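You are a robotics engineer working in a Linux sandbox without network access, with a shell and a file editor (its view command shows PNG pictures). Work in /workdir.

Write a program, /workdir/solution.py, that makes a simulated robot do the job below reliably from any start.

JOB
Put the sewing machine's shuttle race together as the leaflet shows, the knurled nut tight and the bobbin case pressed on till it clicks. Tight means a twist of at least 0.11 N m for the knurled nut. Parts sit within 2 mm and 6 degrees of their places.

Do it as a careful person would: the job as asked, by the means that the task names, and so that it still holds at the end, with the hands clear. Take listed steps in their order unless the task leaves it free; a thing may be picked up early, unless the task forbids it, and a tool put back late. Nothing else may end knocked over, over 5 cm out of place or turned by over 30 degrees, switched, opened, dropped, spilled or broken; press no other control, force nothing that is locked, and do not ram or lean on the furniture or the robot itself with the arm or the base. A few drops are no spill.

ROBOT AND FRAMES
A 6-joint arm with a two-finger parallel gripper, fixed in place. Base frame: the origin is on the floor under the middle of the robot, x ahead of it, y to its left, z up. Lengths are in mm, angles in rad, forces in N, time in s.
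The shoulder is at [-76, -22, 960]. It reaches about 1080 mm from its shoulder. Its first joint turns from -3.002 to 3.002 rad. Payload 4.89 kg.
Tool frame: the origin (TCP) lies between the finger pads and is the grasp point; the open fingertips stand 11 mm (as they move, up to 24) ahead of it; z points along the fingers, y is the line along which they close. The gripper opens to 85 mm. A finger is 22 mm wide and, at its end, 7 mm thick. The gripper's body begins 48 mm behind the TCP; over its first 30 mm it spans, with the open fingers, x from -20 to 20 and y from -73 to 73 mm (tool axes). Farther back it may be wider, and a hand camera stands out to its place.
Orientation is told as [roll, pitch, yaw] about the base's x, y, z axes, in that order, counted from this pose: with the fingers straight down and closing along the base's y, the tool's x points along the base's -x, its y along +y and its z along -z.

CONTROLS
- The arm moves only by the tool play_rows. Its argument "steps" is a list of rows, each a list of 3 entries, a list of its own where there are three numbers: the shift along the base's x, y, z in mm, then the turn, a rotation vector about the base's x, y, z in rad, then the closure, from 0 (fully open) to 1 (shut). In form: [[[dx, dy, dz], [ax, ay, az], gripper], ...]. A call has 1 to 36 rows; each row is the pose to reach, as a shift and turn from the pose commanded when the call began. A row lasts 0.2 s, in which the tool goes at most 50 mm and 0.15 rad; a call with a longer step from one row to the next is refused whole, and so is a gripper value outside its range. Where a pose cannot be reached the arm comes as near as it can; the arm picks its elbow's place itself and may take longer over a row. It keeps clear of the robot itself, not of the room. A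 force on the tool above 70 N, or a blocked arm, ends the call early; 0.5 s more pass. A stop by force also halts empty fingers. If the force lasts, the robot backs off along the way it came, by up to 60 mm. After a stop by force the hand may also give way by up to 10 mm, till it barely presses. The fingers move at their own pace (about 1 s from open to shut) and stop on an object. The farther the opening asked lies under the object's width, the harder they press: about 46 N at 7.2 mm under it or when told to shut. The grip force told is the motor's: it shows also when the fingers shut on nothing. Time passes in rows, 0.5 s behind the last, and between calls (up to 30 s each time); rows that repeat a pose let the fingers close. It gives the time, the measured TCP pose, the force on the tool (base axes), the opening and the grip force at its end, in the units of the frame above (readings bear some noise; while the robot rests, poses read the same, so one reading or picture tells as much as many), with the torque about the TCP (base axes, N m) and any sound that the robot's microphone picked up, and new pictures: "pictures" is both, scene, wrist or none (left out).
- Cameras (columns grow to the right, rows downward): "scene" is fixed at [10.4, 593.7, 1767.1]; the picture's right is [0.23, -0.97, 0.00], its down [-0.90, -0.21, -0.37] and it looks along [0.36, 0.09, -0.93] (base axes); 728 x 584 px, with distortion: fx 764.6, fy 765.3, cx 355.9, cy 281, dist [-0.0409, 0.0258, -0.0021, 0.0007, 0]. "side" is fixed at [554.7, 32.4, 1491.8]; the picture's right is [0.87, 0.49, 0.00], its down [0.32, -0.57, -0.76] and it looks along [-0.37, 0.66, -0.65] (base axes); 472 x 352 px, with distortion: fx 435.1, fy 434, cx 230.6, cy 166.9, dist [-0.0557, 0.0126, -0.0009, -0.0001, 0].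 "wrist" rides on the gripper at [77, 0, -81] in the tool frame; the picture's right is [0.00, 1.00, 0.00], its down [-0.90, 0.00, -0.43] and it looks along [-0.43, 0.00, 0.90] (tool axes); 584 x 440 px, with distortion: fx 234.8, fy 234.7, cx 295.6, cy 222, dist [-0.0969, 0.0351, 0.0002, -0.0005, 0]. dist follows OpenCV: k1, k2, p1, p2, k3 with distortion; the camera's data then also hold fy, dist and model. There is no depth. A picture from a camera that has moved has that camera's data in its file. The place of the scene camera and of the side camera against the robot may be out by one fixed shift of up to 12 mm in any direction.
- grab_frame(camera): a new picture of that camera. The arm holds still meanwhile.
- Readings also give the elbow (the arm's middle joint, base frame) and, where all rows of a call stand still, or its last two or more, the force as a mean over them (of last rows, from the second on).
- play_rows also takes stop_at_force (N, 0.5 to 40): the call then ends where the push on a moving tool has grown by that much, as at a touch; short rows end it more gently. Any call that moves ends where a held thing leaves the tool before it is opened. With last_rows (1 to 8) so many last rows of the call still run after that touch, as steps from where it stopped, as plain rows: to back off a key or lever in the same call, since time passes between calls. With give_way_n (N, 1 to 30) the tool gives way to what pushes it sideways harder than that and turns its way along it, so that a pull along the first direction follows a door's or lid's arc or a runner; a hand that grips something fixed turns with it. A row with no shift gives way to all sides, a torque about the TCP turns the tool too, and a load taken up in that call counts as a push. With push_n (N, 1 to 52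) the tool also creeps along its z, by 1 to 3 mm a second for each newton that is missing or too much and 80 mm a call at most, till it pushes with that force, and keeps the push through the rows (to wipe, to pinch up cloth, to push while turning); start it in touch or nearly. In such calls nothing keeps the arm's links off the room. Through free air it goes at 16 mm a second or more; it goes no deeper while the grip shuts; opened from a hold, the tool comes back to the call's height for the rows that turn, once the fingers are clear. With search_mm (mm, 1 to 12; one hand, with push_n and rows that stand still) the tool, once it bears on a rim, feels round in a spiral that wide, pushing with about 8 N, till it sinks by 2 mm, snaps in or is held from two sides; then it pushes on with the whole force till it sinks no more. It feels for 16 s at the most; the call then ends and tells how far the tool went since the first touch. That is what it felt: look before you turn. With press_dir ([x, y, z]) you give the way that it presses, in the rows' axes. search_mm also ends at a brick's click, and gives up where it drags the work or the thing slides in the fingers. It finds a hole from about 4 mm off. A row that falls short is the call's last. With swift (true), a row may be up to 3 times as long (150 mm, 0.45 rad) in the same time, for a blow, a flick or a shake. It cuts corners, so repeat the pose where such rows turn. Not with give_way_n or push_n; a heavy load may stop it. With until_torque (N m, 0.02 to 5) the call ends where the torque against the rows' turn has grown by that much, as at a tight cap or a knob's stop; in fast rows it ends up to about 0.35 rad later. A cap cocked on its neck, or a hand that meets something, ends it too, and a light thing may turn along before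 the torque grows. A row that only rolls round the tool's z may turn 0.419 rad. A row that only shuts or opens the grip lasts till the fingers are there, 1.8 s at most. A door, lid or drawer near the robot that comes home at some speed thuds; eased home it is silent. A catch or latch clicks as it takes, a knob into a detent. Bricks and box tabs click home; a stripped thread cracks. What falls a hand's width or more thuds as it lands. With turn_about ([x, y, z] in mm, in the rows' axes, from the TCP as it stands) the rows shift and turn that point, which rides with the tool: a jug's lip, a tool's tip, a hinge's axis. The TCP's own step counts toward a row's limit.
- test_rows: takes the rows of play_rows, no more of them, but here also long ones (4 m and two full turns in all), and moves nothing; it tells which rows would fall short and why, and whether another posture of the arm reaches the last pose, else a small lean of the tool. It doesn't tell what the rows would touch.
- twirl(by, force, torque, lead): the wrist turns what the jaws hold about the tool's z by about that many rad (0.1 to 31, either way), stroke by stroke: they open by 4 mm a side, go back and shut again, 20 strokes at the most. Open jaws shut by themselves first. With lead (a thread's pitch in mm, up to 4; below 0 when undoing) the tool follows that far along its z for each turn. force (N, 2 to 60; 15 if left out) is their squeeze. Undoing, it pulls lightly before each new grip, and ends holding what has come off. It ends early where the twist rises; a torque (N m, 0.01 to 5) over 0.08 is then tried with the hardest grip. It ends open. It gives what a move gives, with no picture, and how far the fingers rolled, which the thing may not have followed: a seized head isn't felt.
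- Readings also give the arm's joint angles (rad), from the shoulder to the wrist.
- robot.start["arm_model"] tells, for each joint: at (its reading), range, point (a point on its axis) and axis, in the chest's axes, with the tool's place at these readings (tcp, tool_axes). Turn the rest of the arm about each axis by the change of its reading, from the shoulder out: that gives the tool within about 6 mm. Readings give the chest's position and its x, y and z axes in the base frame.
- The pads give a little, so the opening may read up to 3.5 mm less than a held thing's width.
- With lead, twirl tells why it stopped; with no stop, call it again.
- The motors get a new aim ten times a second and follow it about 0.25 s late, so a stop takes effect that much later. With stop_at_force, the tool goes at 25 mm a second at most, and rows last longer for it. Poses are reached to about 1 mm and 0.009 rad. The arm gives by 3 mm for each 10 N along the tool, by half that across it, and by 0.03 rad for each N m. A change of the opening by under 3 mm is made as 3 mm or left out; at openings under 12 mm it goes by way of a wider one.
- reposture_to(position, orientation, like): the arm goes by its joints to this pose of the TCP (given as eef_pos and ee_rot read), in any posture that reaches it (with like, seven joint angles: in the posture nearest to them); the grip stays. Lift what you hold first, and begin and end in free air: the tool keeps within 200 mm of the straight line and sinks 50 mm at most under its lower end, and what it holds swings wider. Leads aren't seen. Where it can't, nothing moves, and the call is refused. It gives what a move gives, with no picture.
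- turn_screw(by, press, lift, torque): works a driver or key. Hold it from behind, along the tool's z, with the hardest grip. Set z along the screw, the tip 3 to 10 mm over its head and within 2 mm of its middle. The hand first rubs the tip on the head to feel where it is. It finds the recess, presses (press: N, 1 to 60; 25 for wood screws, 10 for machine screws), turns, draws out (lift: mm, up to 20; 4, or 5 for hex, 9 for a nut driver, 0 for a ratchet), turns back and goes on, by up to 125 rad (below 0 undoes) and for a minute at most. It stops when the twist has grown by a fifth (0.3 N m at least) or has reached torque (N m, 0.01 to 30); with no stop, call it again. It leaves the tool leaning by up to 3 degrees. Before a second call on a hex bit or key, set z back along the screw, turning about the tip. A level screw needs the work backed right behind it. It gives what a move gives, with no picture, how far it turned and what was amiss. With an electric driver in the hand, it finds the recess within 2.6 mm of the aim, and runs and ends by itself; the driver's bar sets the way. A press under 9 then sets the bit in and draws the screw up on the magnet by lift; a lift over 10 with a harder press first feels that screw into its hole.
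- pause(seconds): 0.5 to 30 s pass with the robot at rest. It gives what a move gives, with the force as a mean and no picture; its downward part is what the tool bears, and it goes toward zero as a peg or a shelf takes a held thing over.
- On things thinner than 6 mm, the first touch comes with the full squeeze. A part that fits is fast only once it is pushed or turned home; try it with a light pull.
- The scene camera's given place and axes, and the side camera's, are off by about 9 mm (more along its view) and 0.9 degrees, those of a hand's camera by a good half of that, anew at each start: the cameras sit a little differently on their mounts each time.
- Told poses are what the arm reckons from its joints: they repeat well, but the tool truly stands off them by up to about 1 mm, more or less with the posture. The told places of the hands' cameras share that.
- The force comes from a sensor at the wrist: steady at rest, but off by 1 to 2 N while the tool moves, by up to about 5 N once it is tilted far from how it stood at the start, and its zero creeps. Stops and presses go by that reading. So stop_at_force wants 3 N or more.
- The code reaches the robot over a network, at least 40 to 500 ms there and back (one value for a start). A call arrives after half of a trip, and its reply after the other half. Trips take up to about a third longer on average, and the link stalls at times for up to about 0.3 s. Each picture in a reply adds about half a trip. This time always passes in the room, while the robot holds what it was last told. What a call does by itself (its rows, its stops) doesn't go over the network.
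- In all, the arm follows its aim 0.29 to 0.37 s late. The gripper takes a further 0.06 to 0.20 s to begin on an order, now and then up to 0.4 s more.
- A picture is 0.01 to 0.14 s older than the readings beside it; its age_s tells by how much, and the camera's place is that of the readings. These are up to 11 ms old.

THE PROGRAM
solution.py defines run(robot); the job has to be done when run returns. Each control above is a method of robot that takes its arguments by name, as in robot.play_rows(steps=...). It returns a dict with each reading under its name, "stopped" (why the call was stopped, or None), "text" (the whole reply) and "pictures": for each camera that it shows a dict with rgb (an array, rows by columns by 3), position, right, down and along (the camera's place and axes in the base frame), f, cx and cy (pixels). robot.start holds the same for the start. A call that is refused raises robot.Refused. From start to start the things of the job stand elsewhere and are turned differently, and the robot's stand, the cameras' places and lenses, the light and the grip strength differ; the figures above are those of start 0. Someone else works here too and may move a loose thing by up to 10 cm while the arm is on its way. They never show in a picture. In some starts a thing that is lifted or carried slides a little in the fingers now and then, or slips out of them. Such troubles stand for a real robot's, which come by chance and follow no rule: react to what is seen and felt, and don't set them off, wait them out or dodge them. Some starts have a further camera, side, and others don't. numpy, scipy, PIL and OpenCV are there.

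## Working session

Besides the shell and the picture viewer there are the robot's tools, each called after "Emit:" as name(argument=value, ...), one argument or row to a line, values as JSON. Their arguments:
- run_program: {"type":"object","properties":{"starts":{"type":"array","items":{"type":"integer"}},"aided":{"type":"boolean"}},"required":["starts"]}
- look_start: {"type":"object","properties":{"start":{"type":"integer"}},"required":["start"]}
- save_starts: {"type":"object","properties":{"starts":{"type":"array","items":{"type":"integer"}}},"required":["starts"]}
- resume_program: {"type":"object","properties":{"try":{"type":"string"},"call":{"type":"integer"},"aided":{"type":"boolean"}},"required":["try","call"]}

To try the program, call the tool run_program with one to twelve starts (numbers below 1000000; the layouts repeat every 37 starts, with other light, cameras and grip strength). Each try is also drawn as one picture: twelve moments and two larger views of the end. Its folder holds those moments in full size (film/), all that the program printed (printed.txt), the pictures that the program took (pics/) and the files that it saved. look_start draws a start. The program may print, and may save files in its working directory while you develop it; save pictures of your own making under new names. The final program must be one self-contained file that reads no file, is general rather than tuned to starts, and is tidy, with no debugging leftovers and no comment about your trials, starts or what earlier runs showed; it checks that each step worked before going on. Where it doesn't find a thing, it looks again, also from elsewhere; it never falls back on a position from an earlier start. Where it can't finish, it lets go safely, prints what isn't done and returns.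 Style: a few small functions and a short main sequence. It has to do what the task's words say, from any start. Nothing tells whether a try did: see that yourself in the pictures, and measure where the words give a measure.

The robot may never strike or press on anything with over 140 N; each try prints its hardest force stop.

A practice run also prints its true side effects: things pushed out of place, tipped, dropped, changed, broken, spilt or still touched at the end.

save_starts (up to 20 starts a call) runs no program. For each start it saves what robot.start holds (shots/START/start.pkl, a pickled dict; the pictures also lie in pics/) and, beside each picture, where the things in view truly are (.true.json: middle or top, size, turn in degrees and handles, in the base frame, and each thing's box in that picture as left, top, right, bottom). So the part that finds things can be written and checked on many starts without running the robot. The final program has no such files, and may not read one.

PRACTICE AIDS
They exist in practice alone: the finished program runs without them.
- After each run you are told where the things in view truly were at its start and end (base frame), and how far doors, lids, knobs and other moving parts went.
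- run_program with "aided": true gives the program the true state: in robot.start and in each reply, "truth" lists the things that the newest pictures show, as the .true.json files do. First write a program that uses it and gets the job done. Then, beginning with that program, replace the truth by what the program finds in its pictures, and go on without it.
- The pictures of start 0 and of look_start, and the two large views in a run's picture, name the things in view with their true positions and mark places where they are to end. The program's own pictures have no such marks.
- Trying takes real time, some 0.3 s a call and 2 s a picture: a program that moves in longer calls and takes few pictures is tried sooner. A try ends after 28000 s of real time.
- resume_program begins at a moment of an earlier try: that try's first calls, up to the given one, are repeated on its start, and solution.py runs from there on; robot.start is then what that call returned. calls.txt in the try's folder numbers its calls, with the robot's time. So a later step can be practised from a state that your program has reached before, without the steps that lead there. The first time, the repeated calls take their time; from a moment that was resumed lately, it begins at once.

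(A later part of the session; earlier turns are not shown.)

```bash
cd /workdir && cat src/c_vision.py src/d_arm.py collect.py
```

```text
# ---------------------------------------------------------------- vision

def grain(image):
    """Edge directions as doubled angles: about 1 in size on a clear edge, 0 on plain ground."""
    slope = cv2.Scharr(image, -1, 1, 0) + 1j * cv2.Scharr(image, -1, 0, 1)
    power = (np.abs(slope) ** 2).sum(2)
    floor = 8 * np.median(power[power > 0]) + 3000 if power.any() else 1
    return ((slope ** 2).sum(2) / (power + floor)).astype(np.complex64)


class View:
    """One picture, its camera's pose, and the (shape, pose) pairs that may hide things in it."""

    def __init__(self, picture, mount=np.eye(4), screens=()):
        axes = np.transpose([picture[key] for key in ("right", "down", "along")])
        self.told = pose(picture["position"], turn_of(axes))
        self.pose, self.screens, self.lens = self.told @ mount, list(screens), picture
        self.image = cv2.GaussianBlur(16 * np.sqrt(picture["rgb"].astype(np.float32) + 8), (0, 0), 0.6)
        self.grain = grain(self.image)
        self.noise = 3 + 2 * np.median(norm(self.image[:, 1:] - self.image[:, :-1], axis=2))

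    @property
    def eye(self):
        return self.pose[:3, 3]

    def project(self, points):
        local = (points - self.eye) @ self.pose[:3, :3]
        depth = np.maximum(local[..., 2], 0.4 * norm(local, axis=-1))
        x, y = local[..., 0] / depth, local[..., 1] / depth
        (k1, k2, p1, p2, k3), lens, r2 = self.lens["dist"], self.lens, x * x + y * y
        bulge = 1 + r2 * (k1 + r2 * (k2 + r2 * k3))
        u = x * bulge + 2 * p1 * x * y + p2 * (r2 + 2 * x * x)
        v = y * bulge + 2 * p2 * x * y + p1 * (r2 + 2 * y * y)
        return np.stack([lens["f"] * u + lens["cx"], lens["fy"] * v + lens["cy"]], -1)

    def sample(self, pixels):
        return cv2.remap(self.image, pixels.astype(np.float32), None, cv2.INTER_CUBIC,
                         borderMode=cv2.BORDER_REPLICATE)

    def edges(self, shape, frame, screened=True):
        """The shape's edge samples that can be seen: points and directions in its own frame."""
        rays = unit(apply(inv(frame), self.eye) - shape.points)
        pick = np.flatnonzero(np.abs((rays * shape.facing).sum(1)) < np.sin(5 * DEG))
        steps = np.geomspace(2.7, 42 if not screened else 120, 14 if not screened else 45) - 2
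        paths = shape.points[pick, None] + steps[:, None] * rays[pick, None]
        free = shape.distance(paths).min(1) > -0.15
        for other, place in self.screens if screened else ():
            free[free] = other.distance(apply(inv(place) @ frame, paths[free])).min(1) > -0.5
        pixels = self.project(apply(frame, shape.points[pick]))
        free &= ((pixels > 5) & (pixels < np.array(self.image.shape[1::-1]) - 6)).all(1)
        return shape.points[pick[free]], shape.ways[pick[free]]

    def match(self, shape, frame, reach):
        """Pairs each visible sample with an edge in the picture, at most reach pixels across."""
        points, ways = self.edges(shape, frame)
        if not len(points):
            return points, np.zeros((0, 2)), np.zeros((0, 2)), np.zeros(0)
        pixels = self.project(apply(frame, points))
        along = unit(self.project(apply(frame, points + 0.3 * ways)) - pixels)
        across, steps = along[:, ::-1] * (-1, 1), np.arange(-reach - 0.75, reach + 0.8, 0.25)
        profile = np.mean([self.sample((pixels + k * along)[:, None] + steps[:, None] * across[:, None])
                           for k in (-1.2, 0, 1.2)], 0)
        slope, steps = norm(profile[:, 4:] - profile[:, :-4], axis=2), steps[3:-3]
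        before, peak, after = slope[:, :-2], slope[:, 1:-1], slope[:, 2:]
        merit = (peak >= before) * (peak > after) * np.sqrt(peak) * np.exp(-(steps / reach) ** 2)
        best = np.arange(len(points)), merit.argmax(1)
        bend = np.minimum(before[best] + after[best] - 2 * peak[best], -1e-6)
        offset = steps[best[1]] + np.clip((before[best] - after[best]) / bend / 8, -0.25, 0.25)
        weight = (merit[best] > 0) * peak[best] ** 2 / (peak[best] ** 2 + self.noise ** 2)
        return points, pixels + offset[:, None] * across, across, weight

    def misfit(self, frame, matched):
        points, pixels, across, weight = matched
        return weight * ((self.project(apply(frame, points)) - pixels) * across).sum(1)


def sweep(shape, view, frames, half, step):
    """Slides the shape, in each of the poses, up to half mm aside; gives the best, first."""
    centre = np.mean([apply(frame, shape.middle) for frame in frames], 0)
    size = fft.next_fast_len(int(2 * (half + 1.2 * shape.radius + 8) / step))
    ticks = np.arange(size) - size // 2
    ground = centre + step * np.stack([*np.meshgrid(ticks, ticks), np.zeros((size, size))], -1)
    field = fft.fft2(grain(view.sample(view.project(ground))))
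    field *= np.exp(-14 * (fft.fftfreq(size) ** 2 + fft.fftfreq(size)[:, None] ** 2)).astype(np.float32)
    near = np.abs(ticks) * step <= half

    def flatten(points):
        rays = points - view.eye
        flat = (view.eye + rays * (centre[2] - view.eye[2]) / rays[:, 2:] - centre) / step
        return flat[:, 0] + 1j * flat[:, 1]

    found = []
    for frame in frames:
        points, ways = view.edges(shape, frame, screened=False)
        spots = flatten(apply(frame, points))
        along = (flatten(apply(frame, points + ways)) - spots) * step
        stamp = np.zeros((size, size), np.complex64)
        cells = np.round(spots.imag).astype(int) % size, np.round(spots.real).astype(int) % size
        np.add.at(stamp, cells, -along ** 2 / (np.abs(along) + 1e-6))
        stamp /= np.maximum(np.abs(stamp) / 1.5, 1)
        score = fft.ifft2(field * fft.fft2(stamp).conj()).real[np.ix_(near, near)]
        row, column = np.unravel_index(score.argmax(), score.shape)
        shift = step * np.array([ticks[near][column], ticks[near][row], 0])
        found.append((score.max() / np.sqrt(np.abs(stamp).sum() + 1), pose(shift) @ frame))
    return sorted(found, key=lambda hit: -hit[0])


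def refine(shape, frame, views, reaches=(4, 3, 2, 1.5), slack=(9, 9, 9, 0.3, 0.3, 0.3)):
    """Fits a pose to the pictures. Slack is how far it may stray: shifts, then turns (base axes)."""
    middle, change = apply(frame, shape.middle), np.zeros(6)

    def placed(v):
        return pose(middle + v[:3] * slack[:3], v[3:] * slack[3:]) @ pose(-middle) @ frame

    for reach in reaches:
        matches = [view.match(shape, placed(change), reach) for view in views]

        def errors(v):
            moved = placed(v)
            return np.concatenate([view.misfit(moved, m) for view, m in zip(views, matches)])

        change = settle(errors, change, reach)
    return placed(change)


def settle(errors, start, reach):
    """Robust Gauss-Newton steps on pixel errors, with a unit prior on every unknown."""
    values = start.copy()
    for _ in range(3):
        now = errors(values)
        slopes = np.array([(errors(values + 1e-3 * axis) - now) / 1e-3 for axis in np.eye(len(values))])
        weighted = slopes / (1 + (now / (0.3 * reach)) ** 2)
        values -= np.linalg.solve(weighted @ slopes.T + np.eye(len(values)), weighted @ now + values)
    return values


def calibrate(race, views):
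    """The race's pose, and how the hand camera truly sits against its told pose."""
    def unpack(v):
        mount = pose(6 * v[4:7], 0.01 * v[7:])
        for view in views:
            view.pose = view.told @ mount
        return race @ pose(20 * v[:3], 0.05 * v[3] * Z), mount

    def errors(v):
        place = unpack(v)[0]
        return np.concatenate([view.misfit(place, m) for view, m in zip(views, matches)])

    values, matches = np.zeros(10), []
    for view in views:
        guess = sweep(RACE, view, [race], 25, 1)[0][1]
        guess = refine(RACE, guess, [view], (5, 4, 3, 2), (9, 9, 9, 0.02, 0.02, 0.02))
        matches.append(view.match(RACE, guess, 2))
    for reach in (40, 10, 4, 3, 2, 1.5):
        values = settle(errors, values, reach)
        if reach < 10:
            matches = [view.match(RACE, unpack(values)[0], reach) for view in views]
    return unpack(values)


# ---------------------------------------------------------------- the arm

class Trouble(Exception):
    """A step did not work."""


def lead(width):
    """How far the fingertips stand ahead of the TCP at this opening."""
    return 24 - (width - 10) ** 2 / 420


class Arm:
    """Moves, grips and takes pictures; knows what the arm can reach."""

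    def __init__(self, robot):
        self.robot, self.closure, self.mount = robot, 0.0, np.eye(4)
        self.shoulder = np.add(robot.start["chest position"], robot.start["arm_model"]["point"][0])
        self.read(robot.start)

    def read(self, reply):
        self.reply, self.width = reply, reply["width"]
        self.tool = pose(reply["eef_pos"], Rotation.from_euler("xyz", reply["ee_rot"]).as_rotvec())
        self.tool[:3, :3] *= (-1, 1, -1)
        return reply

    def wrist(self, tool):
        """For tool poses: the wrist's three housings, and the axis from which the roll counts."""
        centre = tool[..., :3, 3] - 242 * tool[..., :3, 2]
        x, y = np.moveaxis(centre - self.shoulder, -1, 0)[:2]
        bearing = np.arctan2(y, x) - np.arcsin(134 / np.maximum(np.hypot(x, y), 134))
        side = np.stack([-np.sin(bearing), np.cos(bearing), 0 * x], -1)
        link = unit(np.cross(tool[..., :3, 2], side))
        return np.stack([centre, centre - 100 * link, centre - 100 * link - 134 * side], -2), link

    def roll(self, tool):
        link = self.wrist(tool)[1]
        return np.arctan2((link * tool[..., :3, 1]).sum(-1), -(link * tool[..., :3, 0]).sum(-1))

    def reaches(self, tool):
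        stretch = norm(self.wrist(tool)[0][..., 2, :] - self.shoulder, axis=-1)
        return (stretch < 810) & (np.abs(self.roll(tool)) < 2.95)

    def aimed(self, at, pointing, roll):
        """The tool pose at a place, with its fingers' direction and the last joint's roll."""
        tool = pose(at)
        tool[:3, 2] = unit(np.asarray(pointing, float))
        link = self.wrist(tool)[1]
        tool[:3, 0] = -np.cos(roll) * link - np.sin(roll) * np.cross(tool[:3, 2], link)
        tool[:3, 1] = np.cross(tool[:3, 2], tool[:3, 0])
        return tool

    def drawn_in(self, tool):
        """The same pose, moved toward the robot as far as is needed to reach it."""
        inward, roll = unit((self.shoulder - tool[:3, 3]) * (1, 1, 0)), np.clip(self.roll(tool), -2.9, 2.9)
        ways = [tool] + [self.aimed(tool[:3, 3] + d * inward, tool[:3, 2], roll) for d in range(0, 400, 4)]
        return next((way for way in ways if self.reaches(way)), tool)

    def play(self, poses, start, **options):
        rows = [[list(p[:3, 3] - start[:3, 3]), list(turn_of(p @ inv(start))), self.closure] for p in poses]
        return self.read(self.robot.play_rows(steps=rows, **options))

    def move(self, goal, pace=40, **options):
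        """Goes in a line to a pose, easing in and out; True if nothing stopped it."""
        start, rolls = self.tool, (self.roll(self.tool), self.roll(goal))
        swing = abs(rolls[1] - rolls[0]) + 2 * norm(goal[:3, 2] - start[:3, 2])
        count = int(1.5 * max(norm(goal[:3, 3] - start[:3, 3]) / pace, swing / 0.12)) + 1
        shares = [s * s * (3 - 2 * s) for s in np.linspace(0, 1, count + 1)]
        path = [self.aimed(*((1 - s) * start + s * goal)[:3, [3, 2]].T, np.interp(s, (0, 1), rolls))
                for s in shares]
        for i in range(0, count, 22):
            if self.play(path[i + 1:i + 23], path[i], **options)["stopped"]:
                return False
        return True

    def look(self, screens=()):
        picture = self.read(self.robot.grab_frame(camera="wrist"))["pictures"]["wrist"]
        return View(picture, self.mount, screens)


def run(robot):
    import pickle
    arm=Arm(robot); log=[]
    def snap(tag):
        r=robot.grab_frame(camera='wrist'); r['tag']=tag; r['tool']=arm.tool; r['arm']=arm.reply['joint angles'],arm.roll(arm.tool),arm.width; log.append(r); return View(r['pictures']['wrist'],arm.mount)
    v=View(robot.start['pictures']['scene']); hits=[]
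    for z in range(680,861,30):
        ax=v.pose[:3,2]; c=v.eye+ax*(z-v.eye[2])/ax[2]
        face=np.arctan2(c[1],c[0])-np.pi/2
        hits+=sweep(BENCH,v,[pose(c,(face+a*DEG)*Z) for a in range(-75,76,3)],300,3.5)[:1]
    race=refine(BENCH,max(hits,key=lambda h:h[0])[1],[v],(8,6,4,3,2),(20,20,20,.001,.001,.1))
    DOWN=pose(turn=np.pi*Y)
    def over(at,yaw,ahead,height,lean=0):
        return arm.drawn_in(pose([at[0],at[1],race[2,3]+height],(turn_of(race)[2]+np.pi/2+yaw)*Z)@pose(ahead*X,-lean*Y)@DOWN)
    def scan(x):
        arm.move(over(apply(race,[x,-30,0]),0,77,170)); return snap('scan')
    arm.move(over(apply(race,[0,-30,0]),0,40,200)); v=snap('first')
    race=sweep(BENCH,v,[race@pose(turn=a*DEG*Z) for a in (-2,0,2)],60,2)[0][1]
    race=refine(BENCH,race,[v],(8,6,4,3,2),(20,20,20,.001,.001,.05))
    views=[]
    for yaw,ahead,h,lean in ((-1.4,20,80,0),(0,-20,90,.5),(0,45,80,0),(1.4,20,80,0)):
        arm.move(over(race[:3,3],yaw,ahead,h,lean)); views.append(snap('block'))
    race,arm.mount=calibrate(race,views)
    arm.move(over(race[:3,3],0,0,130))
    for x in (-200,0,200): scan(x)
    T={t['name']:t for r in log for t in r.get('truth',[])}
    for n in ('race ring','knurled nut','shuttle hook','bobbin case','orange bobbin'):
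        c=np.array(T[n]['centre']); l=apply(inv(race),c); h=72 if norm(l[:2])<120 or l[1]>120 else 48
        yaws=[-1.4,0,1.4] if arm.roll(arm.tool)>0 else [1.4,0,-1.4]
        arm.move(arm.drawn_in(pose((race[2,3]+90-arm.tool[2,3])*Z)@arm.tool)); arm.move(over(c,yaws[0],22,90))
        for yaw in yaws:
            arm.move(over(c,yaw,22,h)); snap(n)
    arm.move(arm.drawn_in(pose(60*Z)@arm.tool))
    pickle.dump((race,arm.mount,log),open('log.pkl','wb'))
```

```bash
cd /workdir && cat devlib.py geo.py summ.py && python3 summ.py
```

```text
import pickle, json, numpy as np, cv2
def project(cam,P):
    P=np.asarray(P,float)-np.asarray(cam['position'])
    x=P@np.asarray(cam['right']); y=P@np.asarray(cam['down']); z=P@np.asarray(cam['along'])
    x=x/z;y=y/z; k1,k2,p1,p2,k3=cam['dist']; r2=x*x+y*y; d=1+k1*r2+k2*r2*r2+k3*r2**3
    return np.stack([cam['f']*(x*d+2*p1*x*y+p2*(r2+2*x*x))+cam['cx'], cam['fy']*(y*d+p1*(r2+2*y*y)+2*p2*x*y)+cam['cy']],-1)
def start(i): return pickle.load(open(f'/workdir/shots/{i}/start.pkl','rb'))
def truth(i):
    T={}
    for c in ('scene','wrist','side'):
        try:
            for t in json.load(open(f'/workdir/shots/{i}/pics/000_{c}.true.json'))['things']: T[t['name']]=t
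        except FileNotFoundError: pass
    return T
def block(i):
    b=truth(i)['orange bobbin']; a=np.radians(b['yaw']); R=np.array([[np.cos(a),-np.sin(a)],[np.sin(a),np.cos(a)]])
    return np.array(b['centre'][:2])-R@np.array([-100,-50]),a
def ortho(cam,o,a,z,xr,yr,s):
    xs=np.arange(xr[0],xr[1],1/s); ys=np.arange(yr[1],yr[0],-1/s)
    X,Y=np.meshgrid(xs,ys); P=np.stack([o[0]+np.cos(a)*X-np.sin(a)*Y,o[1]+np.sin(a)*X+np.cos(a)*Y,np.full_like(X,z)],-1)
    uv=project(cam,P).astype(np.float32)
    return cv2.remap(cam['rgb'],uv[...,0],uv[...,1],cv2.INTER_CUBIC)
def virt(cam,c,half,n,up=(0,0,1)):
    c=np.asarray(c,float); o=np.asarray(cam['position']); z=c-o; z/=np.linalg.norm(z)
    x=np.cross(np.asarray(cam['down']),z); x/=np.linalg.norm(x); y=np.cross(z,x)
    g=(np.arange(n)-n/2+.5)*2*half/n; X,Y=np.meshgrid(g,g)
    uv=project(cam,c-X[...,None]*x-Y[...,None]*y).astype(np.float32)
    return cv2.remap(cam['rgb'],uv[...,0],uv[...,1],cv2.INTER_LANCZOS4)
def sheet(ims,cols):
    ims=list(ims)
    while len(ims)%cols: ims.append(np.zeros_like(ims[0]))
    return np.vstack([np.hstack(ims[j:j+cols]) for j in range(0,len(ims),cols)])
# development: analytic solids, edge samples, joint fitting of dimensions
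import numpy as np, cv2, pickle
from scipy.spatial.transform import Rotation as Rot
from scipy.optimize import least_squares
from scipy.ndimage import map_coordinates
from devlib import project, sheet
DOWN=np.diag([-1.,1,-1])
def pose(p=(0,0,0),w=(0,0,0)):
    T=np.eye(4); T[:3,:3]=Rot.from_rotvec(w).as_matrix(); T[:3,3]=p; return T
def app(T,P): return P@T[:3,:3].T+T[:3,3]
def tool(r):
    T=np.eye(4); T[:3,:3]=Rot.from_euler('xyz',r['ee_rot']).as_matrix()@DOWN; T[:3,3]=r['eef_pos']; return T
def campose(c):
    T=np.eye(4); T[:3,:3]=Rot.from_matrix(np.array([c['right'],c['down'],c['along']]).T).as_matrix(); T[:3,3]=c['position']; return T
def fixed(c,x):
    T=campose(c)@pose(x[:3],np.array(x[3:6])/100); d=dict(c); d['position']=T[:3,3]; d['right'],d['down'],d['along']=T[:3,:3].T; return d
# prims: ('c',r0,r1,z0,z1,cx,cy,a0,a1) ('b',x0,x1,y0,y1,z0,z1) ('h',...) hole
def C(r1,z0,z1,r0=0,c=(0,0),a=(0,360),k='c'): return (k,r0,r1,z0,z1,c[0],c[1],a[0],a[1])
def B(*a): return ('b',*a)
def inside(prims,P,m=0):
    o=np.zeros(P.shape[:-1],bool); x,y,z=np.moveaxis(P,-1,0)
    for p in prims:
        if p[0]=='b': o|=(x>p[1]+m)&(x<p[2]-m)&(y>p[3]+m)&(y<p[4]-m)&(z>p[5]+m)&(z<p[6]-m)
        else:
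            mm=m if p[0]=='c' else -m
            r=np.hypot(x-p[5],y-p[6]); i=(r<p[2]-mm)&(z>p[3]+mm)&(z<p[4]-mm)
            if p[1]>0: i&=r>p[1]+mm
            if p[8]-p[7]<360: i&=(np.degrees(np.arctan2(y-p[6],x-p[5]))-p[7])%360<p[8]-p[7]
            o=o|i if p[0]=='c' else o&~i
    return o
def samples(prims,ref=None,step=1.5):
    ref=ref or prims; P=[];D=[];N=[]
    def line(a,b,L,n=(0,0,0),st=step):
        a=np.array(a,float);b=np.array(b,float);k=int(min(max(L/st,1),40)); t=(np.arange(k)+.5)/k
        P.append(a+t[:,None]*(b-a)); D.append(np.tile((b-a)/np.linalg.norm(b-a),(k,1))); N.append(np.tile(n,(k,1)))
    for p,q in zip(prims,ref):
        if p[0]=='b':
            X,Y,Z=p[1:3],p[3:5],p[5:7]
            for i in (0,1):
                for j in (0,1):
                    line((X[0],Y[i],Z[j]),(X[1],Y[i],Z[j]),q[2]-q[1]); line((X[i],Y[0],Z[j]),(X[i],Y[1],Z[j]),q[4]-q[3]); line((X[i],Y[j],Z[0]),(X[i],Y[j],Z[1]),q[6]-q[5])
        else:
            for r,rq in ((p[1],q[1]),(p[2],q[2])):
                if rq==0: continue
                k=max(int(np.radians(q[8]-q[7])*rq/step),8); t=np.radians(p[7]+(np.arange(k)+.5)/k*(p[8]-p[7]))
                for z in p[3:5]:
                    P.append(np.c_[p[5]+r*np.cos(t),p[6]+r*np.sin(t),0*t+z]); D.append(np.c_[-np.sin(t),np.cos(t),0*t]); N.append(np.zeros((k,3)))
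            if p[0]=='c':
                k=int((q[8]-q[7])/10)
                for t in np.radians(p[7]+(np.arange(k)+.5)/k*(p[8]-p[7])):
                    n=np.array([np.cos(t),np.sin(t),0]); c=np.array([p[5],p[6],0])+p[2]*n
                    line(c+[0,0,p[3]],c+[0,0,p[4]],q[4]-q[3],n)
            if q[8]-q[7]<360:
                for t in np.radians(p[7:9]):
                    n=np.array([np.cos(t),np.sin(t),0]); c=np.array([p[5],p[6],0])
                    for z in p[3:5]: line(c+p[1]*n+[0,0,z],c+p[2]*n+[0,0,z],q[2]-q[1])
                    for r in p[1:3]: line(c+r*n+[0,0,p[3]],c+r*n+[0,0,p[4]],q[4]-q[3])
    return np.vstack(P),np.vstack(D),np.vstack(N)
def real(prims,P,D,N):
    U=np.cross(D,[0,0,1.]); v=np.abs(D[:,2])>.9; U[v]=[1,0,0]; V=np.cross(D,U)
    a=np.radians(np.arange(16)*22.5+11)
    cnt=inside(prims,P[:,None]+.2*(np.cos(a)[:,None]*U[:,None]+np.sin(a)[:,None]*V[:,None])).sum(1)
    sil=N.any(1)
    return np.where(sil,(cnt>=6)&(cnt<=9),((cnt>=2)&(cnt<=5))|((cnt>=11)&(cnt<=14)))
def visible(prims,P,N,eye):
    v=eye-P; v/=np.linalg.norm(v,axis=1)[:,None]
    ok=np.abs((v*N).sum(1))<np.sin(np.radians(5))
    t=np.r_[np.arange(.6,10,.5),np.arange(10,70,1.)]
    ok[ok]=~inside(prims,P[ok,None]+t[:,None]*v[ok,None],.15).any(1)
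    return ok
def prep(c):
    return cv2.GaussianBlur(np.sqrt(c['rgb'].astype(np.float32)+8)*16,(0,0),0.6)
def match(c,img,W,Wd,R):
    uv=project(c,W); t=project(c,W+Wd*.3)-uv; L=np.linalg.norm(t,axis=1); t/=L[:,None]+1e-9; n=np.c_[-t[:,1],t[:,0]]
    s=np.arange(-R-1,R+1.01,.25); G=0
    for k in (-1,0,1):
        q=(uv[:,None]+s[:,None]*n[:,None]+k*t[:,None]).astype(np.float32); G=G+cv2.remap(img,q[...,0],q[...,1],cv2.INTER_CUBIC)/3
    g=np.linalg.norm(G[:,4:]-G[:,:-4],axis=2); s=s[2:-2]
    pk=(g[:,1:-1]>=g[:,2:])&(g[:,1:-1]>g[:,:-2]); sc=pk*np.sqrt(g[:,1:-1])*np.exp(-.5*(s[1:-1]/(R*.7))**2)
    i=sc.argmax(1)+1; r=np.arange(len(i)); a,b,d=g[r,i-1],g[r,i],g[r,i+1]
    off=s[i]+.25*np.clip(.5*(a-d)/(a-2*b+d-1e-9),-1,1)
    h,w=img.shape[:2]; ok=(sc.max(1)>0)&(uv[:,0]>6)&(uv[:,0]<w-6)&(uv[:,1]>6)&(uv[:,1]<h-6)
    return uv+off[:,None]*n,n,ok*b*b/(b*b+7**2)
def overlay(c,prims,T,centre,half,n=480):
    from devlib import virt
    im=virt(c,centre,half,n)[...,::-1]; im=(255*(im/255.)**0.75).astype(np.uint8).copy()
    P,D,N=samples(prims); k=real(prims,P,D,N); P,D,N=P[k],D[k],N[k]
    P=P[visible(prims,P,N,app(np.linalg.inv(T),np.array(c['position'])))]; W=app(T,P)
    o=np.asarray(c['position']); z=np.asarray(centre)-o; d=np.linalg.norm(z); z/=d
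    x=np.cross(np.asarray(c['down']),z); x/=np.linalg.norm(x); y=np.cross(z,x)
    W=W-o; u=-(W@x)/(W@z)*d*n/2/half+n/2-.5; v=-(W@y)/(W@z)*d*n/2/half+n/2-.5
    for a,b in zip(u,v): cv2.circle(im,(int(a*16),int(b*16)),16,(0,0,255),-1,cv2.LINE_AA,4)
    return im
def fit(items,par,free,radii=(4,3,2,2,1.5,1.5),verbose=True):
    """items: list of (modelfn(par)->prims, posefn(par)->T, [cams], camfn(par,c)->cam)"""
    for R in radii:
        obs=[]
        for mf,pf,cams,cf in items:
            pr=mf(par); P,D,N=samples(pr); k0=real(pr,P,D,N); T=pf(par); o=[]
            for c0 in cams:
                c=cf(par,c0); k=np.flatnonzero(k0); k=k[visible(pr,P[k],N[k],app(np.linalg.inv(T),c['position']))]
                W=app(T,P[k]); k=k[(W-c['position'])@c['along']>0.55*np.linalg.norm(W-c['position'],axis=1)]
                if len(k)<3: continue
                if 'img' not in c0: c0['img']=prep(c0)
                o.append((c0,k,*match(c,c0['img'],app(T,P[k]),D[k]@T[:3,:3].T,R)))
            obs.append((pr,o))
        def res(x):
            q=dict(par); q.update(zip(free,x)); out=[]
            for (mf,pf,cams,cf),(pr,o) in zip(items,obs):
                W=app(pf(q),samples(mf(q),pr)[0])
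                for c0,k,uv,n,w in o: out.append(w*((project(cf(q,c0),W[k])-uv)*n).sum(1))
            return np.concatenate(out+[0.02*(x-x0)])
        x0=np.array([par[f] for f in free],float)
        s=least_squares(res,x0,loss='cauchy',f_scale=R/5,max_nfev=6,diff_step=None); par.update(zip(free,s.x))
    if verbose: print('med res',np.median(np.abs(s.fun)).round(3),{f:round(float(par[f]),2) for f in free})
    return par
import pickle, json, numpy as np, sys
for i in range(40):
    s=pickle.load(open(f'shots/{i}/start.pkl','rb'))
    T={}
    for c in s['pictures']:
        for t in json.load(open(f'shots/{i}/pics/000_{c}.true.json'))['things']: T[t['name']]=t
    b=T['orange bobbin']; a=np.radians(b['yaw']); R=np.array([[np.cos(a),-np.sin(a)],[np.sin(a),np.cos(a)]])
    o=np.array(b['centre'][:2])-R@np.array([-100,-50]) 
    out=f"{i:2d} {len(s['pictures'])} blk{np.round(o).astype(int)} {b['yaw']:.0f} sh{np.round(s['arm_model']['point'][0]).astype(int)[:1]} cz{s['chest position'][2]:.0f}"
    for n in ['shuttle hook','race ring','knurled nut','bobbin case']:
        t=T.get(n)
        if t is None: out+=' | none'; continue
        l=R.T@(np.array(t['centre'][:2])-o)
        out+=f" | {n.split()[1][:4]} {l[0]:4.0f},{l[1]:4.0f},{t['centre'][2]:.0f} y{(t['yaw']-b['yaw']+180)%360-180:4.0f} t{t['tilt']:3d}"
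    print(out, [k for k in T if k not in ('shuttle hook','race ring','knurled nut','bobbin case','orange bobbin','shuttle race block','shuttle race work board')])
 0 3 blk[414 654] -45 sh[60] cz960 | hook -113,  56,783 y 171 t 26 | ring  114,  65,778 y -99 t 10 | nut   -2, -71,775 y-150 t  0 | case -171,-101,776 y-102 t  0 []
 1 3 blk[905 120] -90 sh[60] cz960 | hook  -65, -98,777 y -88 t  0 | ring  225, -64,770 y 167 t  7 | nut  128, -92,775 y 120 t  0 | case -193,  62,776 y-138 t  0 []
 2 3 blk[590 619] -45 sh[60] cz960 | hook  199, -72,777 y  68 t  0 | ring  207,  48,771 y -92 t 15 | nut   83, -85,775 y  46 t  0 | case -238, -61,767 y -80 t180 []
 3 3 blk[484 725] -45 sh[60] cz960 | hook   98, -98,777 y -12 t  0 | ring  -30, -86,773 y  -3 t  0 | nut  228, -34,766 y -84 t  0 | case -253, -68,767 y-166 t  0 []
 4 3 blk[520 619] -45 sh[60] cz960 | hook -198, -85,777 y 108 t  0 | ring  150, -86,773 y-149 t  0 | nut  268,  55,766 y-178 t  0 | case -238,  64,767 y  34 t180 []
 5 3 blk[449 548] -45 sh[60] cz960 | hook   53,-100,777 y -62 t  0 | ring  165, -58,773 y-136 t  0 | nut  196, 135,766 y  80 t  0 | case   19,  76,776 y -86 t  0 []
 6 3 blk[555 654] -45 sh[60] cz960 | hook  165, 113,768 y 123 t  0 | ring -183,  -7,773 y  39 t  0 | nut  176, -61,775 y -89 t  0 | case   55,  99,767 y-153 t  0 []
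 7 3 blk[413 655] -45 sh[60] cz960 | hook   37, 117,768 y  -8 t  0 | ring  203,  11,773 y-149 t 12 | nut  -36,  67,775 y 160 t  0 | case -224, -43,767 y 163 t  0 []
 8 3 blk[484 654] -45 sh[60] cz960 | hook -251, -37,768 y  45 t  0 | ring  226,  88,769 y -94 t 10 | nut  163, 123,766 y  31 t  0 | case  -99,  87,776 y 100 t  0 []
 9 3 blk[520 619] -45 sh[60] cz960 | hook -224,  14,768 y  31 t  0 | ring   -6,  88,773 y   6 t  0 | nut -157,  31,775 y  40 t  0 | case   24, -75,776 y 178 t  0 []
10 3 blk[449 619] -45 sh[60] cz960 | hook  -96,  83,777 y-150 t  0 | ring  227,  -4,769 y 137 t  8 | nut  -43, 107,767 y-178 t 90 | case -192,  55,776 y  37 t  0 []
11 3 blk[905  20] -90 sh[60] cz960 | hook -156,  61,777 y -20 t  0 | ring  221, -18,769 y  82 t 11 | nut  160, -26,775 y-131 t  0 | case -209, -31,767 y-123 t  0 []
12 3 blk[414 654] -45 sh[60] cz960 | hook -241, -60,768 y  61 t  0 | ring  142,  83,773 y-153 t  0 | nut  -47, 112,767 y  -7 t 90 | case  125, -94,776 y -78 t  0 []
13 3 blk[378 619] -45 sh[60] cz960 | hook -236,  30,768 y 172 t  0 | ring  150,   7,778 y -40 t  9 | nut   43,-104,775 y 171 t  0 | case -114,  19,779 y -97 t 26 []
14 3 blk[905  70] -90 sh[60] cz960 | hook -249,  -7,768 y  92 t  0 | ring  213,  40,771 y-144 t 10 | nut   11, -69,775 y  69 t  0 | case -183, -98,776 y -18 t  0 []
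15 3 blk[905 120] -90 sh[60] cz960 | hook  141,  32,782 y -67 t 17 | ring   -6,  95,772 y   0 t 17 | nut  213, -35,767 y  91 t 90 | case  123, -61,776 y 166 t  0 []
16 3 blk[449 548] -45 sh[60] cz960 | hook  -99,  86,777 y  15 t  0 | ring  181, 104,771 y  61 t  9 | nut  248,  -6,766 y 124 t  0 | case -167, -18,776 y  88 t  0 ['left table drawer']
17 3 blk[484 654] -45 sh[60] cz960 | hook  -40, -79,777 y -53 t  0 | ring   79, 102,770 y   4 t 14 | nut  166, -97,775 y-138 t  0 | case -154,  45,777 y  66 t 90 []
18 3 blk[519 690] -45 sh[60] cz960 | hook -196,  84,777 y -23 t  0 | ring  148,  92,773 y -19 t 20 | nut  153, -71,775 y  34 t  0 | case   18, -92,776 y -25 t  0 []
19 3 blk[905 170] -90 sh[60] cz960 | hook  114,  64,783 y  19 t 20 | ring  146, -45,773 y-140 t  0 | nut -117,-100,775 y  79 t  0 | case  -55, -78,776 y  47 t  0 []
20 3 blk[484 654] -45 sh[60] cz960 | hook -166,   2,777 y  43 t  0 | ring  170,  -1,777 y-160 t  9 | nut  248,  57,766 y -96 t  0 | case -183, -83,776 y-163 t  0 []
21 3 blk[555 654] -45 sh[60] cz960 | hook -109,  77,777 y -68 t  0 | ring  129,  -9,777 y 131 t  9 | nut  263,  41,766 y  87 t  0 | case -232,  29,767 y 127 t  0 []
22 3 blk[413 655] -45 sh[60] cz960 | hook   97,  47,782 y 109 t 17 | ring  227, -33,769 y-120 t 10 | nut -191,  63,775 y  -8 t  0 | case   92, 111,767 y   1 t  0 []
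23 3 blk[414 725] -45 sh[60] cz960 | hook -168, 103,773 y-163 t 21 | ring  164,  51,778 y 128 t 10 | nut  161,-103,775 y 155 t  0 | case -226, -51,767 y -98 t  0 []
24 3 blk[414 584] -45 sh[60] cz960 | hook -239, -51,768 y 127 t  0 | ring  198, -37,773 y 138 t  0 | nut   18,  88,775 y -13 t  0 | case -152, 135,767 y -91 t180 []
25 3 blk[520 619] -45 sh[60] cz960 | hook -232,  -5,768 y 129 t  0 | ring  157,  28,778 y -60 t 11 | nut  -70, -95,775 y 173 t  0 | case -168, -95,776 y 116 t  0 []
26 3 blk[449 690] -45 sh[60] cz960 | hook  -89, -98,777 y 103 t  0 | ring  152,  63,778 y -90 t 10 | nut  -88,  21,775 y -86 t  0 | case -218,  57,767 y   7 t  0 []
27 3 blk[378 619] -45 sh[60] cz960 | hook  191, -28,777 y 151 t  0 | ring    8, 106,770 y 177 t 12 | nut  171, -86,775 y  74 t  0 | case -101, 103,767 y-103 t  0 []
28 3 blk[449 619] -45 sh[60] cz960 | hook  -52,  80,777 y-103 t  0 | ring  228, -66,769 y  54 t  9 | nut  164, 148,766 y -60 t  0 | case -188,  43,776 y-101 t  0 []
29 3 blk[520 619] -45 sh[60] cz960 | hook -222, -63,773 y  40 t 13 | ring  222,  -8,769 y -90 t 11 | nut  -81,-103,775 y 163 t  0 | case  137, -90,776 y  -2 t  0 []
30 3 blk[343 654] -45 sh[60] cz960 | hook -213, -53,774 y 129 t 19 | ring  205, -39,772 y 162 t 10 | nut  162, 156,766 y  81 t  0 | case -195,  20,776 y-110 t  0 []
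31 3 blk[378 619] -45 sh[60] cz960 | hook -237, -53,768 y  77 t  0 | ring  203, -87,772 y  22 t 11 | nut  116,-107,775 y 167 t  0 | case -235,  74,768 y 100 t 90 []
32 3 blk[520 548] -45 sh[60] cz960 | hook -121,-102,777 y  13 t  0 | ring -150,  45,779 y  -4 t  7 | nut -280, -51,766 y  85 t  0 | case   53, -97,776 y 177 t  0 []
33 3 blk[905  70] -90 sh[60] cz960 | hook -222, -49,768 y -56 t  0 | ring  132, -30,773 y  -9 t  0 | nut  250, -71,766 y  26 t  0 | case -212,  51,767 y-157 t  0 []
34 3 blk[414 584] -45 sh[60] cz960 | hook -239,  10,768 y-126 t  0 | ring  225,  44,769 y  54 t  9 | nut  195, -87,775 y 123 t  0 | case  -51, 135,767 y  95 t180 []
35 3 blk[414 654] -45 sh[60] cz960 | hook  130, -86,777 y 131 t  0 | ring  206,  64,772 y 139 t 12 | nut  -19,-109,775 y 120 t  0 | case -197, -71,776 y  15 t  0 []
36 3 blk[520 619] -45 sh[60] cz960 | hook  123,  56,783 y-174 t 18 | ring  198, -51,773 y 171 t  0 | nut -184,  21,775 y -96 t  0 | case   85, -87,776 y -27 t  0 []
37 3 blk[414 654] -45 sh[60] cz960 | hook -113,  56,783 y 171 t 26 | ring  114,  65,778 y -99 t 10 | nut   -2, -71,775 y-150 t  0 | case -171,-101,776 y-102 t  0 []
38 3 blk[905 120] -90 sh[60] cz960 | hook  -65, -98,777 y -88 t  0 | ring  225, -64,770 y 167 t  7 | nut  128, -92,775 y 120 t  0 | case -193,  62,776 y-138 t  0 []
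39 3 blk[590 619] -45 sh[60] cz960 | hook  199, -72,777 y  68 t  0 | ring  207,  48,771 y -92 t 15 | nut   83, -85,775 y  46 t  0 | case -238, -61,767 y -80 t180 []
```

```bash
cd /workdir && ls v | head -80 && ls runs && python3 -c "
import pickle
race,mount,log=pickle.load(open('runs/005_start0/log.pkl','rb'))
for t in log[6]['truth']: print(t)
print(log[6]['pictures']['wrist'].keys())
"
```

```text
a.png
b.png
c.png
c_block.png
c_bobbin.png
c_case.png
c_hook.png
c_nut.png
c_ring.png
lay0.png
lay10.png
lay20.png
lay30.png
003_start3
004_start12
004_start17
004_start2
005_start0
{'name': 'shuttle hook', 'centre': [374.0, 773.0, 783.0], 'size': [42.0, 34.0, 21.0], 'yaw': 126.0, 'tilt': 26, 'foot_top_z': [764.0, 803.0]}
{'name': 'orange bobbin', 'centre': [308.0, 689.0, 781.0], 'size': [20.0, 20.0, 12.0], 'yaw': -45.0, 'tilt': 0, 'foot_top_z': [775.0, 787.0]}
{'name': 'race ring', 'centre': [540.0, 619.0, 778.0], 'size': [90.0, 56.0, 12.0], 'yaw': -144.0, 'tilt': 10, 'foot_top_z': [763.0, 792.0]}
{'name': 'knurled nut', 'centre': [363.0, 605.0, 775.0], 'size': [20.0, 20.0, 16.0], 'yaw': 165.0, 'tilt': 0, 'foot_top_z': [767.0, 783.0]}
{'name': 'bobbin case', 'centre': [222.0, 703.0, 776.0], 'size': [25.0, 38.0, 17.0], 'yaw': -147.0, 'tilt': 0, 'foot_top_z': [767.0, 784.0]}
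{'name': 'shuttle race block', 'centre': [414.0, 654.0, 792.0], 'size': [120.0, 80.0, 51.0], 'yaw': -45.0, 'tilt': 0, 'foot_top_z': [767.0, 818.0]}
{'name': 'shuttle race work board', 'centre': [407.0, 647.0, 768.0], 'size': [400.0, 200.0, 20.0], 'yaw': -45.0, 'tilt': 0, 'foot_top_z': [758.0, 778.0]}
{'name': 'shuttle race leaflet', 'centre': [523.0, 891.0, 891.0], 'size': [420.0, 193.0, 265.0], 'yaw': -45.0, 'tilt': 0, 'foot_top_z': [758.0, 1024.0]}
{'name': 'left table drawer', 'centre': [326.0, 750.0, 666.0], 'handles': [[227.0, 651.0, 679.0]], 'moves': 'slides', 'axis': [-0.71, -0.71, 0.0], 'now': 0.0, 'shut_open': [0.0, 240.0]}
{'name': 'phone pouch', 'centre': [803.0, 745.0, 765.0], 'corners': [[930.0, 779.0, 761.0], [850.0, 885.0, 764.0], [667.0, 659.0, 759.0], [733.0, 592.0, 759.0]], 'top_z': 781.0, 'own_corners': [[667.0, 659.0, 759.0], [733.0, 592.0, 759.0], [930.0, 779.0, 761.0], [850.0, 885.0, 764.0]], 'lies_open': 1.0}
{'name': 'table leaf', 'centre': [651.0, 1005.0, 749.0], 'handles': [[491.0, 1163.0, 749.0]], 'moves': 'turns', 'axis': [0.71, 0.71, 0.0], 'pivot': [831.0, 866.0, 757.0], 'now': -0.0, 'shut_open': [0.0, 119.0]}
dict_keys(['position', 'right', 'down', 'along', 'f', 'cx', 'cy', 'fy', 'dist', 'model', 'age_s', 'rgb'])
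```

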